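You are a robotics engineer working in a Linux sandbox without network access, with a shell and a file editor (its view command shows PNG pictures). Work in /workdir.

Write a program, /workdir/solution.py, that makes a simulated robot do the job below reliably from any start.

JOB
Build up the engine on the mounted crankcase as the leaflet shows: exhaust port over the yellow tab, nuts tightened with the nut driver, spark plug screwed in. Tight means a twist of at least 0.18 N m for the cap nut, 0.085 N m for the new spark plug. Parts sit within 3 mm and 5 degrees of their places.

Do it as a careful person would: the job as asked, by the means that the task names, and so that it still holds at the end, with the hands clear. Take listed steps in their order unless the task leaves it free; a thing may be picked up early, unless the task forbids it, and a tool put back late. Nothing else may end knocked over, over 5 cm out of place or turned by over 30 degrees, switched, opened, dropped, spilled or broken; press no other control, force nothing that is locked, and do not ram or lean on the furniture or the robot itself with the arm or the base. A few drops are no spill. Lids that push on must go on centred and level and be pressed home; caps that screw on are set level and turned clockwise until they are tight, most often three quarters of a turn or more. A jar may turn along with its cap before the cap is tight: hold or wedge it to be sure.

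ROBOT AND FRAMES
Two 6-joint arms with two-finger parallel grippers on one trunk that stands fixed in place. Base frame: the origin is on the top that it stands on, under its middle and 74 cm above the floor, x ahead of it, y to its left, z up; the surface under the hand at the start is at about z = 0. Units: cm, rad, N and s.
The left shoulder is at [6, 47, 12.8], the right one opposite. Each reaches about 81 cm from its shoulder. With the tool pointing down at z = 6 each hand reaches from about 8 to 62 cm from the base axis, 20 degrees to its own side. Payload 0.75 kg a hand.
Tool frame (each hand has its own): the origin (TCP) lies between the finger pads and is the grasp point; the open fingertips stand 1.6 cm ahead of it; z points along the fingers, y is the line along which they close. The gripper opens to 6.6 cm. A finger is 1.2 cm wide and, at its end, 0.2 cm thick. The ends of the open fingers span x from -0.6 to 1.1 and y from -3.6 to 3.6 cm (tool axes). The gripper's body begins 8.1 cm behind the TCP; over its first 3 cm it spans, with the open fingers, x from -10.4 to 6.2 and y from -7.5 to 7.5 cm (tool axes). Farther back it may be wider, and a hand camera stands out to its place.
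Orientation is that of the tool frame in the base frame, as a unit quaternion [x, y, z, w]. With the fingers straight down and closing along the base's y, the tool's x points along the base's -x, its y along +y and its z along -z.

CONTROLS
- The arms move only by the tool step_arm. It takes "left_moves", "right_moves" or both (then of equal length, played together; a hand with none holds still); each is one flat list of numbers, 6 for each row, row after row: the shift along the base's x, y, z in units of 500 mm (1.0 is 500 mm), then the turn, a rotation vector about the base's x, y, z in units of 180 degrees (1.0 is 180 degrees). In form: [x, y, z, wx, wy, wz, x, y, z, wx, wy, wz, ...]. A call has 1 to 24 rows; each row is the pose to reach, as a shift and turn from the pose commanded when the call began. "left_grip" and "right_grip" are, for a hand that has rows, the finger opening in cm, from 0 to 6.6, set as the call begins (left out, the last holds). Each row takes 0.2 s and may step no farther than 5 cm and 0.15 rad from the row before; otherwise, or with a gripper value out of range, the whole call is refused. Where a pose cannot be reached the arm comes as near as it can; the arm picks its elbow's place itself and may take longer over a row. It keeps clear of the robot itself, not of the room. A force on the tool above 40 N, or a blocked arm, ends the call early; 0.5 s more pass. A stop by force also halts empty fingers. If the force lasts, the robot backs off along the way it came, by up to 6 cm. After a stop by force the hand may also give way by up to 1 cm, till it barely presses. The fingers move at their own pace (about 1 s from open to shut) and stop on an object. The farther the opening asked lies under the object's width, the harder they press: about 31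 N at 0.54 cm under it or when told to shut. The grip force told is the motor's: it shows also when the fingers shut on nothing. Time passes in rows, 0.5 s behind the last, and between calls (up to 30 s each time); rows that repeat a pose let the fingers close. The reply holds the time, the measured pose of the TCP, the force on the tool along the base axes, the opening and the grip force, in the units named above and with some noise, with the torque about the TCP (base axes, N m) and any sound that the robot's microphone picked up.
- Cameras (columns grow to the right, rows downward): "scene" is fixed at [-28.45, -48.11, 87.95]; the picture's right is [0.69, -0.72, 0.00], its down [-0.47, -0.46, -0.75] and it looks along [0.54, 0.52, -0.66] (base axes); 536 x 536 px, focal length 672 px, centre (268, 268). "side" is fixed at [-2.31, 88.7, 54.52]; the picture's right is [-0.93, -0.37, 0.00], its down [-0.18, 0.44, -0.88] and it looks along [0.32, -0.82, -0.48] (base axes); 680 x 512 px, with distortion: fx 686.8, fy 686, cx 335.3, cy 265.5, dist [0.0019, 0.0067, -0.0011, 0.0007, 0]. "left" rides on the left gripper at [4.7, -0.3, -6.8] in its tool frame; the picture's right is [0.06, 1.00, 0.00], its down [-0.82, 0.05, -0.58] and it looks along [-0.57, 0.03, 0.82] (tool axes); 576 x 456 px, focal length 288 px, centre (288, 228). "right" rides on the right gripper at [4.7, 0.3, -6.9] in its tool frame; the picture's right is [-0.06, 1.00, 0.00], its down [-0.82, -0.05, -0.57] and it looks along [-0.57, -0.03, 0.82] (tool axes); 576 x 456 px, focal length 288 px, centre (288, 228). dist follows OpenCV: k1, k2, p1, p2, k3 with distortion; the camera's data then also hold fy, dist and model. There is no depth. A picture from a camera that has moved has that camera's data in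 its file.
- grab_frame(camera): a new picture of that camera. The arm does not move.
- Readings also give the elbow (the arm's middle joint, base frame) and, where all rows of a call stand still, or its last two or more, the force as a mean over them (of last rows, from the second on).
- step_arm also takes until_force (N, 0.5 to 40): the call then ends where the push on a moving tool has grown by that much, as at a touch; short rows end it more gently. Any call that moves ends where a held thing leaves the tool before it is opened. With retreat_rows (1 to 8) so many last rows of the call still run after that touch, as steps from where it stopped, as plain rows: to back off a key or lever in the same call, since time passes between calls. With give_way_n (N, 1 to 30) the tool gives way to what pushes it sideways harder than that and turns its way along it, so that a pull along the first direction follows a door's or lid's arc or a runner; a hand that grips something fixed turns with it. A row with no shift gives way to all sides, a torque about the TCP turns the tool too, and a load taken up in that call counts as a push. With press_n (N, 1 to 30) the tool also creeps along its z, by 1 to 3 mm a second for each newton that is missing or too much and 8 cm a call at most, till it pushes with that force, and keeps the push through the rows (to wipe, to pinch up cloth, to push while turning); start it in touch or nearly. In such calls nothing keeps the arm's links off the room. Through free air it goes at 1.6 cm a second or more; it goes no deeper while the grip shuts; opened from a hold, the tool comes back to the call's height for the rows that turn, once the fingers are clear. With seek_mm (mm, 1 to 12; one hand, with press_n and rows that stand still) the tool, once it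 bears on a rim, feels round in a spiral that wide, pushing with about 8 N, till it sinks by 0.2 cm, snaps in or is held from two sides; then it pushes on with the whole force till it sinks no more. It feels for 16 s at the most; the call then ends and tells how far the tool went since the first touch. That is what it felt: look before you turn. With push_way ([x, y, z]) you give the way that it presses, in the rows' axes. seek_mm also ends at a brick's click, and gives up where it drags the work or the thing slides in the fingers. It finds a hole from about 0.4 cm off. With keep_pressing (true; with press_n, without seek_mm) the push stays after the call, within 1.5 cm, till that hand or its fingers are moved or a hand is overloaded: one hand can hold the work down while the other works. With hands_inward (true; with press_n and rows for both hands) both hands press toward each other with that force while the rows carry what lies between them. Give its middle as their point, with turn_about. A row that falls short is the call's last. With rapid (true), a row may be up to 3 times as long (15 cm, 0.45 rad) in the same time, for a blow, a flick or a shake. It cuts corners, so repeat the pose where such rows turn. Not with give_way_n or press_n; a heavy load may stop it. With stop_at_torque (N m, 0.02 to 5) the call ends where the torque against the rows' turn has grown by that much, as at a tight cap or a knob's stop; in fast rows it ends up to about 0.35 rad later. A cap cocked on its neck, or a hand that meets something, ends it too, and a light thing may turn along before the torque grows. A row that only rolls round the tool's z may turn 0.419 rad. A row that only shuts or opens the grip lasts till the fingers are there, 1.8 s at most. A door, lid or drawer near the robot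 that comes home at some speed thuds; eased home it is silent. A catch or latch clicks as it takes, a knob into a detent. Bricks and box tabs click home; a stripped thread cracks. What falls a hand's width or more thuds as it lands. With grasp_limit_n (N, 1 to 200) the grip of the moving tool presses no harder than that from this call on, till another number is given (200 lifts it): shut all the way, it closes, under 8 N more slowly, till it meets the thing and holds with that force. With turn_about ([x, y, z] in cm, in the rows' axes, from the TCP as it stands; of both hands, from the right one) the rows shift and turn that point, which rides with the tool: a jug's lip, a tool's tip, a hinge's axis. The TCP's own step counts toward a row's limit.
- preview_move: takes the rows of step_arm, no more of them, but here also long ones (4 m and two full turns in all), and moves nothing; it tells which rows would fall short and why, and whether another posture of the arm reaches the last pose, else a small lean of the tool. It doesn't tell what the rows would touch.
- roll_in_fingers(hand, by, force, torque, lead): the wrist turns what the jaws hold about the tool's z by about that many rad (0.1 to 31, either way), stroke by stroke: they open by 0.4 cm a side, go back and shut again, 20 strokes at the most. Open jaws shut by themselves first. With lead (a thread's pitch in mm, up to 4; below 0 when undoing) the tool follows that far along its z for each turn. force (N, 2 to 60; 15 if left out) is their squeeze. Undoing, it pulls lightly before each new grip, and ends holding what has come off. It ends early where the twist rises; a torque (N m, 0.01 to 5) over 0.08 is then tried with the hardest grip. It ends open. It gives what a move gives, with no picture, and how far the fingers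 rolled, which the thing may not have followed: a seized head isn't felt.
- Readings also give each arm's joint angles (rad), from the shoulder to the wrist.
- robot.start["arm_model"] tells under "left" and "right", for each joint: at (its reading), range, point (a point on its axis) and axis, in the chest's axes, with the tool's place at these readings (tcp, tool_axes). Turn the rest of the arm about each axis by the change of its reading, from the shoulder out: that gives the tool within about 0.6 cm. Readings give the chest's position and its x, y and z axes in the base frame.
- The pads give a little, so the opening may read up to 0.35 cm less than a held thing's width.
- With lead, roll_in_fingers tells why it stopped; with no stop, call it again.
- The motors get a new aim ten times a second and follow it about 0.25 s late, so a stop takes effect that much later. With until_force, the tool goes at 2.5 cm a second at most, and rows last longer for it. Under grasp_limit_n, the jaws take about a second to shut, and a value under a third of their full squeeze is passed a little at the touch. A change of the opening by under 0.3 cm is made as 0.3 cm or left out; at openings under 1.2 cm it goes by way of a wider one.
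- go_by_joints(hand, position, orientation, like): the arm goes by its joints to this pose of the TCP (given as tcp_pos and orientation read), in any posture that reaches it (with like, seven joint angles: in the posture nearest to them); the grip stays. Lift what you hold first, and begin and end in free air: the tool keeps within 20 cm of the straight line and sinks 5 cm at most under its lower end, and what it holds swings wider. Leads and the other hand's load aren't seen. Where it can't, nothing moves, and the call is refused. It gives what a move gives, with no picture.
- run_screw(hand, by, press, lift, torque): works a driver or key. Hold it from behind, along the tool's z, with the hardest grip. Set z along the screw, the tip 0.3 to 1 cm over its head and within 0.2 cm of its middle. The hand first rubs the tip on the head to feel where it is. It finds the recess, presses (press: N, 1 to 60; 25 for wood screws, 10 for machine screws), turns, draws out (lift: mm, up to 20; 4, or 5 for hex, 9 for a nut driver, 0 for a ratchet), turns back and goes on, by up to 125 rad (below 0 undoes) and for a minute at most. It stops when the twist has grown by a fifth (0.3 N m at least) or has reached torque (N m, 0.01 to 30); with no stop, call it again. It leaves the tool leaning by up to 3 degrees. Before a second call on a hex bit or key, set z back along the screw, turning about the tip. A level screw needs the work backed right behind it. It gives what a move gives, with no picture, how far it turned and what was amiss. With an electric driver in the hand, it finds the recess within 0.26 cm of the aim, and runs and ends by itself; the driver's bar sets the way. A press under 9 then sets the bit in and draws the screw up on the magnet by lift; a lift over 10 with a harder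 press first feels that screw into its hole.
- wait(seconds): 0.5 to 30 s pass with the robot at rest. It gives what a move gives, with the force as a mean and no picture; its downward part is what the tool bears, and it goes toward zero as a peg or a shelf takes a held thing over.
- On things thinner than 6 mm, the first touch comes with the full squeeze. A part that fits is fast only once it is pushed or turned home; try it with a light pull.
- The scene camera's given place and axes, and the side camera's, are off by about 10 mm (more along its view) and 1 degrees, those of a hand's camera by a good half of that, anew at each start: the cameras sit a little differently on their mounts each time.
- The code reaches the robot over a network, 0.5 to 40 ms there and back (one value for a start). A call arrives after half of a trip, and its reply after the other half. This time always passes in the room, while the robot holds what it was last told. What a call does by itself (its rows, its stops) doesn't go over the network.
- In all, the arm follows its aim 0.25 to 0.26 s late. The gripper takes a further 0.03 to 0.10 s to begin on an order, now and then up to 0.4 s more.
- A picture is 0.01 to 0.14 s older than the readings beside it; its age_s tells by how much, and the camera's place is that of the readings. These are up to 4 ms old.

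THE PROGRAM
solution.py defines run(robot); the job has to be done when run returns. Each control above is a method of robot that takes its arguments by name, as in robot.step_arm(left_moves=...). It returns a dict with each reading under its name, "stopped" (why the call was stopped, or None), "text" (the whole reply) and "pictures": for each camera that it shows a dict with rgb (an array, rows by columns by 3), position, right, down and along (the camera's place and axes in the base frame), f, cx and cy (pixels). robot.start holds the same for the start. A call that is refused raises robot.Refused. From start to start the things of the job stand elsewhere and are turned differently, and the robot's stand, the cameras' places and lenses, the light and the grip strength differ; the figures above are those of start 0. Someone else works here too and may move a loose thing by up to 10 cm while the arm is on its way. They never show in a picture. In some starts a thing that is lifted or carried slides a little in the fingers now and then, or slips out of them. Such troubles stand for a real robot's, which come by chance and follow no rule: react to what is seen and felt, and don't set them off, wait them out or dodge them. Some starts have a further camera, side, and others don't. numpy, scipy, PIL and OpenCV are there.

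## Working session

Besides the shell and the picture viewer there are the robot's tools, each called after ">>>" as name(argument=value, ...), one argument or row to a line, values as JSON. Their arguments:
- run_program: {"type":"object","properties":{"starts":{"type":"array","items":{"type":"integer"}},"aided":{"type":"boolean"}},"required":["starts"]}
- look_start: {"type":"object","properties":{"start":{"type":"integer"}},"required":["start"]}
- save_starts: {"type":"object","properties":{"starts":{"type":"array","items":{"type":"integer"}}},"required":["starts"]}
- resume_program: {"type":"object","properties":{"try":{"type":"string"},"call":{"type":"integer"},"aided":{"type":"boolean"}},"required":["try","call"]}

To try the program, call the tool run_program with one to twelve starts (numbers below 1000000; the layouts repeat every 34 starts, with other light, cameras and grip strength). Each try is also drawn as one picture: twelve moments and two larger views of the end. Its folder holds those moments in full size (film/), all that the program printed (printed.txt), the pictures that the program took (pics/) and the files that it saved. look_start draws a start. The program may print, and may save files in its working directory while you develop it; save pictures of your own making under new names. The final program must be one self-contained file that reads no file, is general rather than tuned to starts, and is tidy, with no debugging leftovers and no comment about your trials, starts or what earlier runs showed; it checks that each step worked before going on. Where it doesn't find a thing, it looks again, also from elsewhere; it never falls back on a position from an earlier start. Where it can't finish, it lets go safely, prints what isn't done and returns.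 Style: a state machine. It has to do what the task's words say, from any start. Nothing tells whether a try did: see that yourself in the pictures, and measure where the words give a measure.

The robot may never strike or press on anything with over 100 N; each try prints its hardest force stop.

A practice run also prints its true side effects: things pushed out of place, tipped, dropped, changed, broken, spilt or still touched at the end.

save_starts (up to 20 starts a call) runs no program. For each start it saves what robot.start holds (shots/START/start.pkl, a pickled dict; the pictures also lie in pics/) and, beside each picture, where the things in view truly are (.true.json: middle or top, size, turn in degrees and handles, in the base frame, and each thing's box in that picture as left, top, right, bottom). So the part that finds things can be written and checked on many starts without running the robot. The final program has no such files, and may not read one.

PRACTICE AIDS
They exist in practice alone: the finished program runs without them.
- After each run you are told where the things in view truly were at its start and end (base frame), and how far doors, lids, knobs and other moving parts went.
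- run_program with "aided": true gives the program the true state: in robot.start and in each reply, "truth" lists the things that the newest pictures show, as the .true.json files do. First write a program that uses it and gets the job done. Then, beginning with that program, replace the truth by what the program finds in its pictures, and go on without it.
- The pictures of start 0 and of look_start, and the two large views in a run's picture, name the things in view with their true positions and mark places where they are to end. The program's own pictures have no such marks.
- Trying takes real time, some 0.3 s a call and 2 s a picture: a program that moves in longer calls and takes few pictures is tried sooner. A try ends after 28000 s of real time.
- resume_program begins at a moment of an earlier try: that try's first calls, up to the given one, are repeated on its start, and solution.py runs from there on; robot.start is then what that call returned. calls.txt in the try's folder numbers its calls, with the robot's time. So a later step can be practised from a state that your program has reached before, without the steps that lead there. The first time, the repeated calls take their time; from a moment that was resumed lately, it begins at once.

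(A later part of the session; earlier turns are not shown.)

```bash
cd /workdir && cat src/h_plan.py src/i_scene.py
```

```text
# ----------------------------------------------------------------------------- keeping clear

HAND_BODY = np.concatenate([box_points((-2.6, -7.5, -10.2), (2.6, 7.5, -8.1)), box_points((3, -1.2, -9), (6.3, 1.2, -6.9)),
                            box_points((-10.4, -2.5, -14), (-3.5, 2.5, -10.3), 2.6),
                            box_points((-3.5, -3.3, -22), (3.5, 3.3, -10), 4)])
FINGER_SECTIONS = [(0, 0.85, 0.11), (0.5, 0.95, 0.35), (1.1, 1.06, 0.62), (2, 1.24, 1.05), (3, 1.45, 1.5),
                   (4.2, 2.0, 2.1), (5.6, 2.6, 3.0), (7.5, 1.8, 3.0)]
FORCED = 30.0  # the cost of a pose that is possible, but leaves no margin
JOINT_LEVERS = vec(50, 50, 38, 20, 20, 12)
ROBOT_BOXES = [(Pose(), (-5, -5, 0), (5, 5, 4.8)), (Pose(), (-4, -3.6, 0), (3.6, 3.6, 11)),
               (Pose((0, 0, 8), turn(-0.38 * Y)), (-2.4, -2.2, 0), (2.4, 2.2, 70))] \
    + [box for y in (-47, 47) for box in ((Pose((6, y, 0)), (-10.5, -10.5, 0), (10.5, 10.5, 1.5)),
                                          (Pose((6, y, 0)), (-6.5, -6.5, 0), (6.5, 6.5, 16)))]


def finger_points(width):
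    return np.array([(x, side * (width / 2 + y), TIP_Z - back) for back, top, thick in FINGER_SECTIONS
                     for x in np.linspace(-0.16 - 0.36 * min(back, 6), top, 3) for y in (0.1 * back, thick) for side in (-1, 1)])


class Room:
    """The obstacles at one moment, as boxes; thin ones are thickened downward, lest a finger pass through them."""

    def __init__(self, boxes):
        boxes = [(pose, np.minimum(low, np.subtract(high, 0.7)), high) for pose, low, high in boxes]
        self.R = np.array([pose.R for pose, _, _ in boxes])
        self.centre = np.array([pose(np.add(low, high) / 2) for pose, low, high in boxes])
        self.half = np.array([np.subtract(high, low) / 2 for _, low, high in boxes])

    def distance(self, points):
        """From each point to the nearest box, or to the zone that the robot keeps clear round an arm's foot; below zero inside."""
        beyond = abs((points - self.centre[:, None]) @ self.R) - self.half[:, None]
        to_foot = norm(np.c_[points[:, 0] - 6, abs(points[:, 1]) - 47, np.maximum(points[:, 2] - 4, 0)]) - 12.3
        return np.minimum((norm(np.maximum(beyond, 0)) + np.minimum(beyond.max(-1), 0)).min(0), to_foot)

    def gaps(self, arm, tool, width):
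        """How clear the fingers are, and how clear the hand's body and the forearm."""
        elbow, wrist, _ = arm.links(arm.joints_for(tool))
        body = tool(HAND_BODY)
        return (self.distance(tool(finger_points(width))).min(),
                min(self.distance(body).min(), body[:, 2].min(), self.distance(np.linspace(wrist, elbow, 8)[:6]).min() - 4))

    def clearance(self, arm, tool, width, load=None):
        points = tool(finger_points(width) if load is None else np.r_[finger_points(width), load])
        return min(self.gaps(arm, tool, width)[1], self.distance(points).min(), points[:, 2].min())


def strain(arm, tool):
    """Zero in an easy posture, growing toward the joints' limits, and infinite beyond their leeway."""
    spare = arm.to_spare(tool)
    if np.any(spare < -LEEWAY):
        return np.inf
    return float((np.maximum(1 - spare / 0.35, 0) ** 2 + np.maximum(1 - spare / 0.12, 0)).sum() + FORCED * (spare.min() < 0))


def over(arm, tool, height):
    """The pose above that of an empty hand, pitched as far as the arm needs to get there."""
    best = (-np.inf, None)
    for pitch, way in itertools.product(range(0, 49, 4), (-1, 1)):
        pose = tool.raised(height) @ pivot(way * pitch * DEG)
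        best = max(best, (arm.to_spare(pose).min(), pose), key=lambda item: item[0])
        if best[0] > 0.1 or height == 0:
            break
    return best[1]


def shaft(arm, tool, start, end, gap=0.55):
    """The poses of an empty hand on its way from one height above a pose to another."""
    return [over(arm, tool, height) for height in np.linspace(start, end, 2 + int(abs(end - start) / gap))[1:]]


def arm_boxes(arm):
    """An arm as an obstacle for the other one."""
    elbow, wrist, _ = arm.links(arm.q)
    boxes = [(arm.tool, (-3, -7.5, -10.5), (6.5, 7.5, -6.5)), (arm.tool, (-10.5, -3.5, -23), (3.5, 3.5, -10)),
             (arm.tool, (-2.5, -5.5, -7), (2.5, 5.5, TIP_Z))]
    for start, end in ((arm.shoulder, elbow), (elbow, wrist)):
        boxes.append((Pose(start, axes_along(end - start)), (-4.5, -4.5, -4), (4.5, 4.5, norm(end - start) + 3)))
    return boxes


def route(arm, room, goal, width, load, margin):
    """Joint angles to pass through on a clear way to the goal, or None: a lazily checked road map with random stops."""
    ends, chance = [arm.tool, goal], np.random.default_rng(round(10 * margin))
    tight = [min(margin, 0.8 * room.clearance(arm, end, width, load) - 0.05) for end in ends]

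    def clear(q):
        tool = arm.tool_at(q)
        need = min([margin] + [gap + 0.2 * norm(end.to(tool) * (1, 1, 1, 8, 8, 8)) for gap, end in zip(tight, ends)])
        return room.clearance(arm, tool, width, load) >= need

    def passable(a, b):
        count = 2 + int(abs(b - a) @ JOINT_LEVERS / 2.5)
        return all(clear(a + (b - a) * k / count) for k in chance.permutation(np.arange(1, count)))

    nodes, known = [arm.q, arm.joints_for(goal)], {}
    fresh = [arm.joints_for(end.moved(far * way)) for end in ends for way in (Z, -end.R[:, 2]) for far in (3, 6, 10, 15, 21)]
    for _ in range(4):
        nodes += [q for q in fresh if np.all(q > JOINT_LOW) and np.all(q < JOINT_HIGH) and clear(q)]
        lengths = norm((np.array(nodes)[:, None] - nodes) * JOINT_LEVERS) + 6
        for _ in range(150):
            for pair, good in known.items():
                if not good:
                    lengths[pair] = lengths[pair[::-1]] = 0
            before = csgraph.dijkstra(lengths, indices=1, return_predecessors=True)[1]
            if before[0] < 0:
                break
            way = [0]
            while way[-1] != 1:
                way.append(before[way[-1]])
            for pair in zip(way, way[1:]):
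                if pair not in known:
                    known[pair] = passable(nodes[pair[0]], nodes[pair[1]])
                if not known[pair]:
                    break
            else:
                return [nodes[k] for k in way[1:]]
        fresh = [nodes[0] + chance.uniform(-0.2, 1.2, 6) * (nodes[1] - nodes[0])
                 + chance.normal((0, -0.25, -0.1, 0, 0, 0), (0.2, 0.25, 0.3, 0.3, 0.3, 0.3)) for _ in range(25)]
    return None


# ----------------------------------------------------------------------------- where everything is


class Scene:
    """The things on the table, and how to find them in views."""

    def __init__(self):
        self.crankcase, self.leaflet = make_crankcase(), make_leaflet()
        self.rest, self.board = make_gasket_rest(), make_board("peg board", 8.5, 5, 1.6)
        self.stand = make_board("driver stand", 3.6, 3.6, STAND_TOP, [ring(1.09, STAND_TOP)])
        self.gaskets = [make_gasket("base gasket", 2.14, GREEN), make_gasket("head gasket", 2.04, BROWN)]
        self.barrel, self.head, self.plug, self.driver = make_barrel(), make_head(), make_plug(), make_driver()
        self.nuts = [make_nut(k + 1) for k in range(4)]
        self.supports = [self.crankcase, self.board, self.rest, self.stand]
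        self.things = [*self.supports, self.leaflet, *self.gaskets, self.barrel, self.head, self.driver, self.plug, *self.nuts]
        self.dismissed = []

    def bulk(self, *ignored):
        return ROBOT_BOXES + [item for thing in self.things if thing not in ignored for item in thing.bulk()]

    def level(self, thing, point):
        """How high the thing's underside is if its middle is at a point."""
        for support in self.supports:
            if support.pose is not None and thing not in self.supports:
                high = support.boxes[0].high
                if np.all(abs(support.pose.local(np.r_[point[:2], 0])[:2]) < high[:2]):
                    held = {(self.rest, gasket): REST_TOP for gasket in self.gaskets} | {(self.stand, self.driver): STAND_FLOOR}
                    return held.get((support, thing), high[2])
        return 0.0

    def tint(self, thing, pose, views):
        """How well the colours in the views bear out a pose."""
        total = 0.0
        for point, colour in thing.tints:
            seen = [view.colours(pose([point]))[0] @ colour for view in views if view.shows(view.project(pose(point)))
                    and (thing is not self.barrel or not thing.shape.hides(np.array([point]), pose.local(view.camera.p))[0])]
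            total += np.median(seen) if seen else np.nan
        return float(np.clip(np.nan_to_num(total), -1, 1))

    def locate(self, thing, chart, count=3, heights=(0,)):
        """The best fit of a thing anywhere on a chart, at some heights over the top that it would lie on."""
        grid = [chart.place(column, row) for column in range(0, chart.size[0], 10) for row in range(0, chart.size[1], 10)]
        reach = max(2 * chart.cell, thing.radius / 25) * FOCAL / min(view.camera.p[2] for view in chart.views)
        best = (-np.inf, None)
        for rest, level, height in itertools.product(thing.rests, {self.level(thing, point) for point in grid}, heights):
            rest = (Pose(-rest(thing.centre) * (1, 1, 0)) @ rest).raised(level + height)
            period = 2 * np.pi / (thing.turns if abs(rest.R[2, 2]) > 0.9 else 1)
            for _, guess in chart.search(thing.shape, rest, period, count):
                if abs(self.level(thing, guess(thing.centre)) - level) > 0.1:
                    continue
                fit = fit_outline(chart.views, thing.shape, guess, vec(0.3, 0.3, 0.05, 0.003, 0.003, 0.05), (reach + 1, reach / 2 + 2, 2))
                for k in range(round(2 * np.pi / period)):
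                    pose = fit.pose @ upright((0, 0, 0), k * period)
                    score = fit.trust + 0.4 * self.tint(thing, pose, chart.views)
                    best = max(best, (score, Fit(pose, fit.share, fit.count)), key=lambda item: item[0])
        trace("located", thing.name, best[0], best[1] and best[1].share)
        return best[1]

    def leaning(self, thing, views):
        """The pose of a thing that may have come to rest on something, higher than thought and aslant."""
        standing, lowest = thing is self.driver and thing.pose.tilt < 1, thing.pose(thing.points)[:, 2].min()
        middle = Pose(thing.pose.p if standing else thing.pose(thing.shape.samples[:, 0].mean(0)))
        guesses = [thing.pose] + [middle.moved(0 * X, size * DEG * turn(k * np.pi / 4 * Z) @ X) @ middle.inv() @ thing.pose
                                  for size in (5, 11, 19) for k in range(8)]
        guesses += [guess.raised(lowest - guess(thing.points)[:, 2].min()) for guess in guesses[9:]]
        fit = max((fit_outline(views, thing.shape, guess, vec(1, 1, 1, 0.2, 0.2, 0.2), (14, 10, 7, 4, 2.5, 2)) for guess in guesses),
                  key=lambda fit: fit.merit)
        flat = upright(np.r_[fit.pose.p[:2], self.level(thing, fit.pose.p)], fit.pose.yaw)
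        trace("leaning", fit.share, fit.pose(thing.centre), fit.pose.tilt / DEG)
        if fit.share < thing.least:
            return thing.pose
        return flat if thing is not self.driver and norm(fit.pose.p - flat.p) < 0.22 else fit.pose

    def port_shows(self, pose, views):
        """Whether the barrel is browner than its fins where a pose has its port; None if no view shows that side."""
        spots = np.array([(-3.3, y, z) for y in (-0.9, -0.3, 0.3, 0.9) for z in (2.3, 2.7)])
        port, fins, room = pose(spots), pose(spots * (0.9, 1, 0) + 4.4 * Z), Room(self.bulk(self.barrel))
        seen = [np.median(view.colours(port) @ BROWN) - np.median(view.colours(fins) @ BROWN) for view in views
                if unit(view.camera.p - port[2]) @ pose.R[:, 0] < -0.25 and view.shows(view.project(np.r_[port, fins])).all()
                and room.distance(np.linspace(port.mean(0), view.camera.p, 40)).min() > 0.3]
        trace("port", pose.yaw / DEG, np.array(seen))
        return max(seen) > 0.2 if seen else None

    def oddness(self, view, ignored):
        """How much each pixel stands out from the bare top that it should show, and where that can be told."""
        labels = np.ones((ROWS, COLUMNS), np.uint8)
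        for k, support in enumerate(self.supports):
            for pose, low, high in support.bulk()[:1]:
                view.paint(labels, pose(box_points(low, high, 6)), 0)
                view.paint(labels, pose(square(*high)), k + 2)
        tops = [support.boxes[0][1] for support in self.supports]
        for pose, low, high in self.bulk(*ignored):
            if not any(low is top for top in tops):
                view.paint(labels, pose(box_points(low, high, 6)), 0)
        image = np.log(view.rgb + np.float32(12))
        odd, usable = np.zeros((2, ROWS, COLUMNS), np.float32)
        for label in np.unique(labels[labels > 0]):
            region = cv2.erode((labels == label) * view.free, np.ones((5, 5))).astype(np.float32)
            plain = region * (table_mask(view.rgb) if label == 1 else 1)
            fair = plain
            for _ in range(3):
                difference = image - smooth(image * plain[..., None], 14) / (smooth(plain, 14)[..., None] + 1e-4)
                light = difference.mean(-1)
                here = np.minimum(np.hypot(norm(difference - light[..., None]) / 0.16, np.maximum(light, 0) / 0.5), 1)
                plain = fair * (1.05 - here)
            odd, usable = odd + region * here, usable + region
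        return odd, usable * view.weight()

    def leads(self, chart, sought, size):
        """Places on the chart where something small lies that is not accounted for, the likeliest first."""
        maps = [self.oddness(view, sought) for view in chart.views]
        found = []
        for level in (0.0, PLATE_TOP, self.board.boxes[0].high[2]):
            odd = sum(chart.warp(view, value * weight, level + 1.15) for view, (value, weight) in zip(chart.views, maps))
            seen = sum(chart.warp(view, weight, level + 1.15) for view, (_, weight) in zip(chart.views, maps))
            middle, around = (smooth(odd, sigma / chart.cell) / (smooth(seen, sigma / chart.cell) + 0.15) for sigma in (size, 2.5))
            score = middle - around
            found += [(score[row, column], np.r_[chart.place(column, row), level]) for row, column in peaks(score, 0.7 / chart.cell, 40)
                      if self.level(sought[0], chart.place(column, row)) == level]
        places = []
        for score, place in sorted(found, key=lambda item: -item[0]):
            if score > 0.2 and all(norm((place - other)[:2]) > 1.2 for other in places + self.dismissed):
                places.append(place)
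                trace("lead", score, place)
        return places

    def follow_supports(self, chart):
        """Notes if a loose support that was on the chart has been moved."""
        for support in self.supports[1:]:
            fit = self.locate(support, chart) if chart.covers(support.pose.p) else None
            if fit and fit.share > support.least and fit.count > 25 and norm(fit.pose.p - support.pose.p) > 0.7:
                trace("moved", support.name, fit.pose.p - support.pose.p, fit.share, fit.count)
                support.pose = fit.pose

    def candidates(self, thing, chart):
        """Poses on a chart at which a lost thing may be, the likeliest first."""
        self.follow_supports(chart)
        if thing.small:
            centred = Pose(-thing.centre) if thing is self.plug else Pose()
            return [upright(place) @ centred for place in self.leads(chart, [thing], 0.7 if thing is self.plug else 0.28)[:5]]
        fit = self.locate(thing, chart, heights=(0,) if thing is self.driver else (0, -0.8, 0.9, 1.8, 2.7, 4, 5.4))
        return [fit.pose] if fit else []

    def find_all(self, views):
        """Finds the things on the table. The small ones are placed only roughly."""
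        chart = Chart(views, *TABLE, 0.14)
        for thing in [*self.supports, self.leaflet, *self.gaskets, self.barrel, self.head, self.driver]:
            home = self.rest if thing in self.gaskets else self.stand if thing is self.driver else None
            fit = self.locate(thing, chart.around(home.pose.p, home.radius + 2) if home else chart)
            if fit is None or fit.share < (0.15 if thing is self.driver else 0.3):
                raise Trouble("the %s is not to be seen" % thing.name)
            thing.pose = fit.pose
        if self.leaflet.pose.local(0 * Z)[1] > 0:
            self.leaflet.pose = self.leaflet.pose @ upright(0 * Z, np.pi)
        fits = [self.locate(self.plug, chart.around(place, 5)) for place in self.leads(chart, [self.plug], 0.7)[:2]]
        self.plug.pose = max(filter(None, fits), key=lambda fit: fit.share, default=Fit(None, 0, 0)).pose
        for nut, place in zip(self.nuts, self.leads(chart, self.nuts, 0.28)):
            nut.pose = upright(place)

    def rim(self, thing, pose):
        """The height of the studs, the nut or the stand that a thing is on or in."""
        for base, radius, rim in ((self.crankcase, 3.6, STUD_TOP + NUT * (thing is self.driver)), (self.stand, 1.5, STAND_TOP)):
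            if norm(base.pose.local(pose.p)[:2]) < radius:
                return rim
        return 0.0

    def lift_for(self, thing, pose):
        """How far a thing has to be lifted straight up from a pose to be free."""
        return max(self.level(thing, pose(thing.centre)) + HOVER, self.rim(thing, pose) + 1.2) - pose(thing.points)[:, 2].min()

    def rise_over(self, thing, tool):
        """How far a hand at a thing has to rise for its fingertips to be level with the top of it and its place."""
        return max(thing.pose(thing.points)[:, 2].max(), self.rim(thing, thing.pose)) - tool(finger_points(0))[:, 2].min()


def hole_shows(pose, views):
    """How much darker than its rim the middle of a cap nut's open end is, in the views that face that end."""
    middle, rim = pose(np.r_[ring(0.1, 0.02, 6), ring(0.24, 0.02, 12)]), pose(ring(0.53, 0.02, 18))
    darker = [np.median(view.colours(rim).mean(1)) - np.median(view.colours(middle).mean(1)) for view in views
              if unit(view.camera.p - pose.p) @ pose.R[:, 2] < -0.35]
    return np.mean(darker) if darker else 0.0


def right_way_round(nut, views):
    """A cap nut's pose, kept or turned end over end, as its outline and its hole tell."""
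    along, spread = nut.pose.R[:, 2] * (1, 1, 0), vec(0.15, 0.15, 0.05, 0.01, 0.01, 0.1)
    fits = [max((fit_outline(views, nut.shape, pose.moved(shift * along), spread, (5, 3, 2)) for shift in (-0.3, 0, 0.3)),
                key=lambda fit: fit.merit) for pose in (nut.pose, nut.pose @ Pose(NUT * Z, turn(np.pi * Y)))]
    trace("ends", [(round(fit.merit), round(float(hole_shows(fit.pose, views)), 2), round(fit.pose.R[2, 2], 1)) for fit in fits])
    return max(fits, key=lambda fit: np.log(fit.merit + 1) + 4 * hole_shows(fit.pose, views)).pose
```

```bash
cd /workdir && cat src/j_plan.py src/k_cell.py
```

```text
# ----------------------------------------------------------------------------- choosing a hand and a grasp

Plan = collections.namedtuple("Plan", "cost arm grasp seat")
HOVER, LEAST_LIFT, SHOVE = 2.0, 1.0, 4.5


class Place:
    """Where a thing is to go: poses on a base, which it enters from above over a depth, some with a twist.

    entry is the method of the hands that gets the thing in.
    """

    def __init__(self, base, poses, depth=0.0, entry=None, twist=0.0):
        self.base, self.poses, self.depth, self.entry, self.twist = base, poses, depth, entry, twist

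    def seats(self):
        return [(self.base.pose if self.base else Pose()) @ pose for pose in self.poses]


def seats_round(point, count):
    return [upright(point, k * 2 * np.pi / count) for k in range(count)]


class Planner:
    """Weighs the ways to take a thing and to put it down among the other things.

    tried are hand poses used before; reserve is the room kept for a grasp that turns out otherwise than planned.
    """

    def __init__(self, scene, arms, thing, tried, reserve):
        self.arms, self.thing, self.tried, self.reserve, self.known = arms, thing, tried, reserve, {}
        self.touch = 0.1 if thing in scene.gaskets else 0.0
        self.things, self.room = Room(scene.bulk(thing)), Room(scene.bulk(thing) + [box(200, 200, -9, 0)])

    def effort(self, arm, poses, width, touch=0.0, risk=0.2):
        """How awkward some poses of the hand are. The fingers may touch by so much, and at a high cost risk more."""
        cost = max(strain(arm, pose) for pose in poses)
        if cost < np.inf and np.all(abs(np.diff([arm.joints_for(pose) for pose in poses], axis=0)) < 1.2):
            fingers, body = np.min([self.room.gaps(arm, pose, width) for pose in poses], 0)
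            spare = min(fingers + touch - 0.02, (body - 0.5) / 2)
            if spare > -risk:
                return cost + max(0, 1 - fingers / 0.35) + 2 * max(0, 1 - body / 2.5) + FORCED * (spare < 0)
        return np.inf

    def way_out(self, arm, tool, pose):
        """Poses of the empty hand on its way up from the thing."""
        rise = max(pose(self.thing.points)[:, 2].max() - tool(TIP)[2], 0)
        return [over(arm, tool, height) for height in (1, rise / 2 + 1, rise + HOVER)]

    def taking(self, arm, grasp, pose, lift):
        tool = pose @ grasp.tool
        if tool.R[2, 2] > -0.45 or not arm.reaches(tool):
            return np.inf
        poses = [tool.raised(lift), tool] + self.way_out(arm, tool, pose)
        repeats = sum(norm(change[:3]) < 1.5 and norm(change[3:]) < 20 * DEG for change in map(tool.to, self.tried))
        return grasp.cost + 3 * (1 + tool.R[2, 2]) + 1.5 * repeats + self.effort(arm, poses, self.thing.opening(grasp), self.touch)

    def putting(self, arm, grasp, place, seat):
        """The cost of setting the thing on a seat with a grasp."""
        tool = seat @ grasp.tool
        if tool.R[2, 2] > -0.1 or abs(tool.R[2, 1]) > 0.3:
            return np.inf
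        key = (arm.side, *np.round(np.r_[tool.p, tool.R.ravel()], 2))
            poses = [tool.raised(place.depth + HOVER), tool.raised(place.depth), tool]
            poses += [about(seat.p, -share * place.twist) @ tool for share in (0.5, 1) if place.twist]
            self.known[key] = np.inf
            if all(arm.reaches(pose, -LEEWAY) for pose in poses):
                leave = (0.15 - self.reserve, 0.0) if place.twist else (0.15, 0.2)
                effort = self.effort(arm, poses + self.way_out(arm, poses[-1], seat), self.thing.opening(grasp), *leave)
                blind = max(0, -tool.R[2, 0] - 0.2)
                self.known[key] = effort + 2 * (1 + tool.R[2, 2]) + 2 * blind

    def best_seat(self, arm, grasp, place):
        return min(((self.putting(arm, grasp, place, seat), seat) for seat in place.seats()), key=lambda item: item[0])

    def transfer(self, pose, place, lift, good=0.0, limit=FORCED):
        """The best plan for one hand to take the thing from a pose to a place, or None. The search ends at a good cost."""
        options = [(grasp.cost + 3 * (1 + (pose.R @ grasp.tool.R)[2, 2]), grasp) for grasp in self.thing.grasps()]
        best = Plan(limit, None, None, None)
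        for (least, grasp), arm in itertools.product(sorted(options, key=lambda item: item[0]), self.arms):
            if max(least, good) < best.cost and any((seat.R @ grasp.tool.R)[2, 2] < -0.1 for seat in place.seats()):
                cost = self.taking(arm, grasp, pose, lift)
                if cost < best.cost:
                    more, seat = self.best_seat(arm, grasp, place)
                    best = min(best, Plan(cost + more, arm, grasp, seat), key=lambda plan: plan.cost)
        return best if best.arm else None

    def free_places(self, near, rests):
        """Clear places on the table, for each of the ways to rest, with a seat for each heading."""
        spots = np.array([(x, y, 0.0) for x in range(12, 48, 3) for y in range(-36, 37, 3)])
        spots = spots[(self.things.distance(spots) > self.thing.radius + 4.5) & (norm(spots - near * (1, 1, 0)) > 3)]
        for spot in sorted(spots, key=lambda spot: norm(spot - near) + abs(spot[1]) / 2)[:21:10]:
            for rest in rests:
                centred = Pose(-rest(self.thing.centre) * (1, 1, 0)) @ rest
                yield [seat @ centred for seat in seats_round(spot, 8)]

    def stop_at(self, seats):
        """A place on the table with these seats, and with those that look the same."""
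        return Place(None, [seat @ spin for seat in seats for spin in seats_round(0 * Z, self.thing.turns)])

    def relay(self, pose, place, lift):
        """A plan that takes the thing to a spot on the table, if possible one from which it can go on to the place."""
        first = None
        for seats in self.free_places(pose.p, self.thing.rests):
            plan = self.transfer(pose, self.stop_at(seats), lift, 3.0)
            first = first or plan
            if plan:
                onward = [(plan.cost, seat) for seat in seats for plan in [self.transfer(seat, place, HOVER, 3.0)] if plan]
                for _, seat in sorted(onward, key=lambda item: item[0]):
                    plan = self.transfer(pose, self.stop_at([seat]), lift)
                    if plan:
                        return plan
        return first

    def shove(self, opening):
        """How the fingertips can push the thing from behind into the open: (arm, first tool pose, shift)."""
        pose, own, best = self.thing.pose, Room(self.thing.bulk()), (FORCED,)
        points, middle = pose(self.thing.points) + 0.3 * Z, pose(self.thing.centre)
        target = np.r_[middle[:2], min(middle[2], points[:, 2].min() + 0.3)]
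        for heading in np.arange(0, 360, 15) * DEG:
            way = turn(heading * Z) @ X
            gaps = [self.things.distance(points + far * way).min() for far in np.linspace(0, SHOVE, 7)]
            if min(gaps) < min(gaps[0], 0.5) - 0.15:
                continue
            crowding = 2 * max(4 - gaps[-1], 0) + 0.2 * norm(middle + SHOVE * way - 30 * X)
            for arm, yaw, pitch in itertools.product(self.arms, (0, np.pi), (0, -20, -35)):
                tool = hand_at(target, heading + yaw, pitch * np.cos(yaw) * DEG)
                while own.distance(tool(finger_points(opening))).min() < 0.6:
                    tool = tool.moved(-0.3 * way)
                poses = self.way_out(arm, tool, pose)[::-1] + [tool.moved(far * way) for far in np.linspace(0, SHOVE, 4)]
                cost = crowding + (pitch == 0) + self.effort(arm, poses + self.way_out(arm, poses[-1], pose), opening, self.touch)
                best = min(best, (cost, arm, tool, SHOVE * way), key=lambda item: item[0])
        if best[0] == FORCED:
            raise Trouble("no hand can take or push the %s as it lies" % self.thing.name)
        trace("shove", best[0], best[1].side, best[2].p, best[2].R[:, 2], best[3])
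        return best[1:]

    def strokes(self, pose):
        """The hand and the grasp that turn the thing farthest where it stands: (arm, first tool pose, angle, grasp)."""
        height, depths, widths = self.thing.grip[:3]
        best = (-np.inf,)
        for arm, pitch in itertools.product(self.arms, (0, -15, -30, -45, -60)):
            grasp = Grasp(hand_at(height * Z, 0, pitch * DEG) @ Pose(depths[0] * Z), widths[0], 0)
            run, last = [], None
            for yaw in np.arange(720, 0, -10) * DEG:
                tool = upright(pose.p, yaw) @ grasp.tool
                q = arm.joints_for(tool)
                if not arm.reaches(tool, 0.07) or self.effort(arm, [tool], self.thing.opening(grasp)) >= FORCED:
                    run = []
                    continue
                run, last = (run if run and abs(q - last).max() < 0.6 else []) + [tool], q
                merit = (len(run) - 1) * 10 + pitch
                if merit > best[0]:
                    best = (merit, arm, run[0], (len(run) - 1) * 10 * DEG, grasp)
        if best[0] == -np.inf:
            raise Trouble("no hand can turn the %s" % self.thing.name)
        return best[1:]


# ----------------------------------------------------------------------------- moving about and looking

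# Poses of the left hand that together show its half of the table: x, y, z, yaw, pitch and lean.
SURVEY = [(37, 44, 30, 90, -5, 0), (29, 17, 30, 80, 25, 0), (17, 22, 30, 40, 25, 0), (28, 33, 30, -30, -5, -15),
          (30, 36, 30, -90, 25, 15), (16, 13, 30, 160, -5, 0), (38, 16, 30, 180, 25, 15), (35, 25, 30, 180, 25, 0)]
ANY_PITCH, ANY_TURN = (15, 0, 28, -12, -25), (0, 20, -20, 45, -45, 90, -90, 135, -135, 180)


class Hold:
    """A thing in a hand: its pose in the tool's frame, and the tool's axes that were level and upright when it was taken."""

    def __init__(self, arm, thing):
        self.arm, self.thing, self.width, self.origin = arm, thing, arm.width, thing.pose
        self.pose = arm.tool.inv() @ thing.pose
        self.pose.p[1] -= self.pose(thing.centre)[1]
        up = unit(arm.tool.R[2] * (1, 0, 1))
        self.axes, self.pads = np.c_[np.cross(Y, up), Y, up], self.pose(thing.grip.height * Z)

    @property
    def grasp(self):
        return Grasp(self.pose.inv(), self.width, 0)

    @property
    def where(self):
        return self.arm.tool @ self.pose

    def tool_for(self, seat, height):
        """The hand's pose that has the thing at a height over a seat."""
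        return seat.raised(height) @ self.pose.inv()

    def guesses(self, lost):
        """Poses that the thing may have slid or swung to in the fingers; if it is lost, it may have slid all the way."""
        thing, pose, (along, _, up) = self.thing, self.pose, self.axes.T
        guesses = [pose.moved(shift * along) for shift in (0.2, -0.2)] + [pose @ upright(0 * Z, SIXTH / 2)] * (thing.turns == 6)
        if not thing.small:
            room = 2 * thing.centre[2] - pose.local(self.pads)[2]
            guesses += [pose.moved(-drop * up) for drop in np.arange(-1.2, room if lost else min(room, 1.3), 0.3)]
        angles = np.outer(np.arange(8, 41 if thing.small else 65, 8), (DEG, -DEG)).ravel()
        return guesses + [Pose(self.pads, turn(angle * Y)) @ Pose(-self.pads) @ pose for angle in angles]

    def measure(self, view, enough):
        """Fits the thing's pose to a view of this hand's camera. Unless enough of its outline is found, it may have slid far."""
        thing = self.thing
        trace("   held at", self.pose.p) if not setattr(self, "before", self.pose) and False else None

        def fit_from(guess, reaches=(6, 4, 2.5, 2) if thing.small else (16, 12, 8, 6, 4, 2.5, 2)):
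            return fit_outline([view], thing.shape, view.tool @ guess, thing.grip.play, reaches, view.tool.R @ self.axes)

        for _ in range(3):
            near = max(fit_from(self.pose, (4, 2.5, 2)), fit_from(self.pose), key=lambda fit: fit.merit)
            guesses = self.guesses(near.share < 0.45) if thing.small or near.share < enough else []
            far = max(map(fit_from, guesses), key=lambda fit: fit.merit, default=near)
            best = far if far.merit > (1.15 if thing.small else 1.06) * near.merit else near
            if best.share > 0.3:
                self.pose = view.tool.inv() @ best.pose
            if best is near or thing.small or not 0.3 < best.share < 0.6:
                break
        trace("in hand", self.before.to(self.pose)[:3], self.before.to(self.pose)[3:] / DEG, best.share, best.count, self.arm.width)
        return best


class Lookout:
    """Moves the hands among the things, and finds the things with the hands' cameras."""

    def __init__(self, robot):
        self.arms = [Arm(robot, "left"), Arm(robot, "right")]
        self.scene, self.hold = Scene(), None
        self.views, self.finger_views = [], []
        self.engine_error = {}

    def other(self, arm):
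        return self.arms[arm.side == "left"]

    def park(self, arm):
        goal = Pose((30, -50 * arm.sign, 32), pointing_down(0))
        if norm(arm.tool.p - goal.p) > 5:
            self.travel(arm, goal)

    def travel(self, arm, goal, grip=None):
        """Takes a hand, with what it holds, to a pose on a clear way."""
        if goal.p[1] * arm.sign > -32:
            self.park(self.other(arm))
        carried = [self.hold.thing] if self.hold else []
        load = self.hold.pose(self.hold.thing.points) if self.hold and self.hold.arm is arm else None
        room = Room(self.scene.bulk(*carried) + arm_boxes(self.other(arm)))
        for margin in (2.5, 1.8, 1.2, 0.8, 0.5):
            way = route(arm, room, goal, max(arm.width, grip or 0), load, margin)
            if way:
                trace("   route", margin, len(way)) if margin < 2.5 else None
                for q in way:
                    arm.swing(arm.tool_at(q), grip, margin / 2.5)
                return
        raise Trouble("the %s arm has no clear way" % arm.side)

    def sweep(self, shift=0.0):
        """Views of the whole table from high above, by one hand after the other."""
        views = []
        for arm in self.arms:
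            self.park(arm)
        for arm in self.arms:
            mirror = -arm.sign
            for k, (x, y, z, yaw, pitch, lean) in enumerate(SURVEY):
                tilt = pointing_down(mirror * (yaw + 4 * shift) * DEG, pitch * DEG, mirror * lean * DEG)
                arm.swing(Pose((x, mirror * (y + shift), z), tilt), OPEN)
                views.append(arm.look())
                if k == 0 and len(self.finger_views) < 2:
                    arm.set_grip(2.0)
                    self.finger_views.append(arm.look())
                    arm.set_grip(OPEN)
            arm.swing(Pose((30, 50 * mirror, 32), pointing_down(0)))
        return views

    def viewpoint(self, arm, point, yaw, distance, pitches=ANY_PITCH, turns=ANY_TURN):
        """A clear pose from which the arm's camera sees the point, with the hand as near to the yaw as may be."""
        room = Room(self.scene.bulk())
        for farther, aside, pitch in itertools.product((0, 4, 9), turns, pitches):
            R, eye = pointing_down(yaw + aside * DEG, pitch * DEG), arm.camera_on_tool()
            tool = Pose(point - R @ eye((distance + farther) * unit(vec(0, -0.3, 1))), R)
            sight = np.linspace(point, tool(eye.p), 24)
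            inside = room.distance(sight) < 0
            if strain(arm, tool) < 0.5 and room.clearance(arm, tool, OPEN) > 1.5 and not inside[np.argmin(inside):].any():
                return tool
        return None

    def look_at(self, point, distance, asides=(0,), yaw=None, **options):
        """Views of a point by the nearer hand, turned aside from a yaw or from the way that it reaches out."""
        for arm in sorted(self.arms, key=lambda arm: norm(arm.shoulder - point)):
            ahead, views = np.arctan2(*(point - arm.shoulder)[1::-1]) if yaw is None else yaw, []
            for aside in asides:
                tool = self.viewpoint(arm, point, ahead + aside * DEG, distance, **options)
                if tool is not None:
                    self.travel(arm, tool, OPEN)
                    views.append(arm.look())
            if views:
                return views
        return []

    def survey(self):
        """Calibrates the arms and finds the things."""
        for arm in self.arms:
            arm.anchor()
        self.views += self.sweep(len(self.views) / 8)
        for arm in self.arms:
            balance_colours(arm, [view for view in self.views + self.finger_views if view.arm is arm])
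        calibrate(self.arms, self.views, self.finger_views)
        self.scene.find_all(self.views)

    def measure_crankcase(self):
        """Takes close views of the studs from all round, and notes how each arm is off there."""
        crankcase, close = self.scene.crankcase, []
        point = crankcase.pose((0, 0, 14.5))
        for arm in self.arms:
            outward = np.arctan2(*(point - arm.shoulder)[1::-1])
            for aside, pitches in ((0, (-10, -25)), (60, (10, -10, -25)), (120, (25, 35)), (-60, (-10, -25)), (-120, (25, 35))):
                tool = self.viewpoint(arm, point, outward + aside * DEG, 15, pitches, np.sign(aside) * vec(0, -15, -30))
                if tool is not None:
                    self.travel(arm, tool, OPEN)
                    close.append(arm.look())
        calibrate(self.arms, self.views + close, self.finger_views)
        fit = fit_outline(close, crankcase.shape, crankcase.pose, vec(1, 1, 0.1, 0.002, 0.002, 0.1), (10, 8, 6, 4, 3, 2))
        trace("crank", fit.pose.p, fit.pose.yaw / DEG, fit.share, len(close))
        if fit.share < 0.35:
            raise Trouble("the studs are not to be seen")
        crankcase.pose = fit.pose
        for arm in self.arms:
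            own = [view for view in close if view.arm is arm] or close
            seen = fit_outline(own, crankcase.shape, fit.pose, vec(0.2, 0.2, 0.2, 0.003, 0.003, 0.02), (3, 2, 2)).pose
            self.engine_error[arm.side] = seen @ fit.pose.inv()
            trace("crank", arm.side, fit.pose.to(seen)[:3])

    def confirm(self, thing, views, shift=0.3, rise=0.05, tilt=0.01, least=None):
        """Refits a thing near its known pose. Returns whether the views show it there."""
        guesses = [thing.pose] + [thing.pose.moved(0.7 * shift * way) for way in (X, Y, -X, -Y)]
        reaches = (5, 3, 2) if thing.small else (10, 7, 4, 2.5, 2)
        fit = max((fit_outline(views, thing.shape, guess, vec(shift, shift, rise, tilt, tilt, 0.1), reaches) for guess in guesses),
                  key=lambda fit: fit.merit)
        tint = self.scene.tint(thing, fit.pose, views)
        trace("confirm", thing.name, fit.share, fit.count, "tint", tint, thing.pose.to(fit.pose)[:3], thing.pose.to(fit.pose)[3:] / DEG)
        if fit.share < (least or thing.least) or fit.count < 15 or (thing in self.scene.gaskets and tint < 0.35):
            return False
        thing.pose = fit.pose
        return True

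    def inspect(self, thing, disturbed):
        """Looks closely at where a thing should be, and measures how it lies. Returns whether it is there."""
        point = thing.pose(thing.centre)
        if not thing.small:
            views = self.look_at(point, 11 + thing.radius, (0, 90) if disturbed else (0,),
                                 pitches=(-25, -15, -35) if thing is self.scene.driver else ANY_PITCH)
            if views and disturbed:
                thing.pose = self.scene.leaning(thing, views)
            return bool(views) and self.confirm(thing, views, 0.6, 0.1) and (thing is not self.scene.barrel or self.find_port(views))
        if any(norm((point - place)[:2]) < 0.5 for place in self.scene.dismissed):
            return False
        views = self.look_at(point, 12, (0, 90))
        if not views or point[2] > DECK:
            return bool(views) and self.confirm(thing, views, 0.2, 0.3)
        fit = self.scene.locate(thing, Chart(views, point[:2] - thing.radius - 1.2, point[:2] + thing.radius + 1.2, 0.05), 2)
        if fit is None or fit.trust < 0.3:
            return False
        for nut in self.scene.nuts:
            if nut.pose is not None and norm(nut.pose(nut.centre) - fit.pose(thing.centre)) < 1:
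                nut.pose = None
        thing.pose = fit.pose
        return thing is self.scene.plug or self.tell_ends(thing, views)

    def find_port(self, views):
        """Finds the side of the barrel that has the exhaust port, by seeing it there or by not seeing it elsewhere."""
        barrel, unseen = self.scene.barrel, []
        for pose in [barrel.pose @ spin for spin in seats_round(0 * Z, 4)]:
            if self.scene.port_shows(pose, views) is None:
                views = views + self.look_at(pose((-4.3, 0, 3.2)), 14, yaw=pose.yaw, pitches=(-15, -5, -25), turns=(0, 20, -20, 40, -40))
            shows = self.scene.port_shows(pose, views)
            if shows:
                barrel.pose = pose
                return True
            unseen += [pose] * (shows is None)
        barrel.pose = unseen[0] if unseen else barrel.pose
        return bool(unseen)

    def tell_ends(self, nut, views):
        """Finds out at which end a cap nut is open."""
        axis = nut.pose.R[:, 2]
        if abs(axis[2]) < 0.7:
            for way in (axis, -axis):
                views = views + self.look_at(nut.pose(nut.centre), 12, yaw=np.arctan2(way[1], way[0]),
                                             pitches=(-20, -10, -30), turns=(0, 20, -20, 35, -35))
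        nut.pose = right_way_round(nut, views)
        return self.confirm(nut, views, 0.15)

    def search(self, thing):
        """Looks for a thing round its last place, then all over the table. If in vain, later looks ask for less."""
        last = thing.pose
        for near in ([] if last is None else [np.r_[last(thing.centre)[:2], 0.5]]) + [None]:
            if near is None:
                chart = Chart(self.sweep(3.0), *TABLE, 0.14)
            else:
                chart = Chart(self.look_at(near, 24, (0, 100, -100)), near[:2] - 15, near[:2] + 15, 0.12)
            for pose in self.scene.candidates(thing, chart) if chart.views else []:
                thing.pose = pose
                if self.inspect(thing, disturbed=True):
                    return
                self.scene.dismissed.append(pose(thing.centre))
            thing.pose = None
        thing.pose, thing.least, self.scene.dismissed = last, max(0.88 * thing.least, 0.33), []
        raise Trouble("the %s is nowhere to be seen" % thing.name)
```

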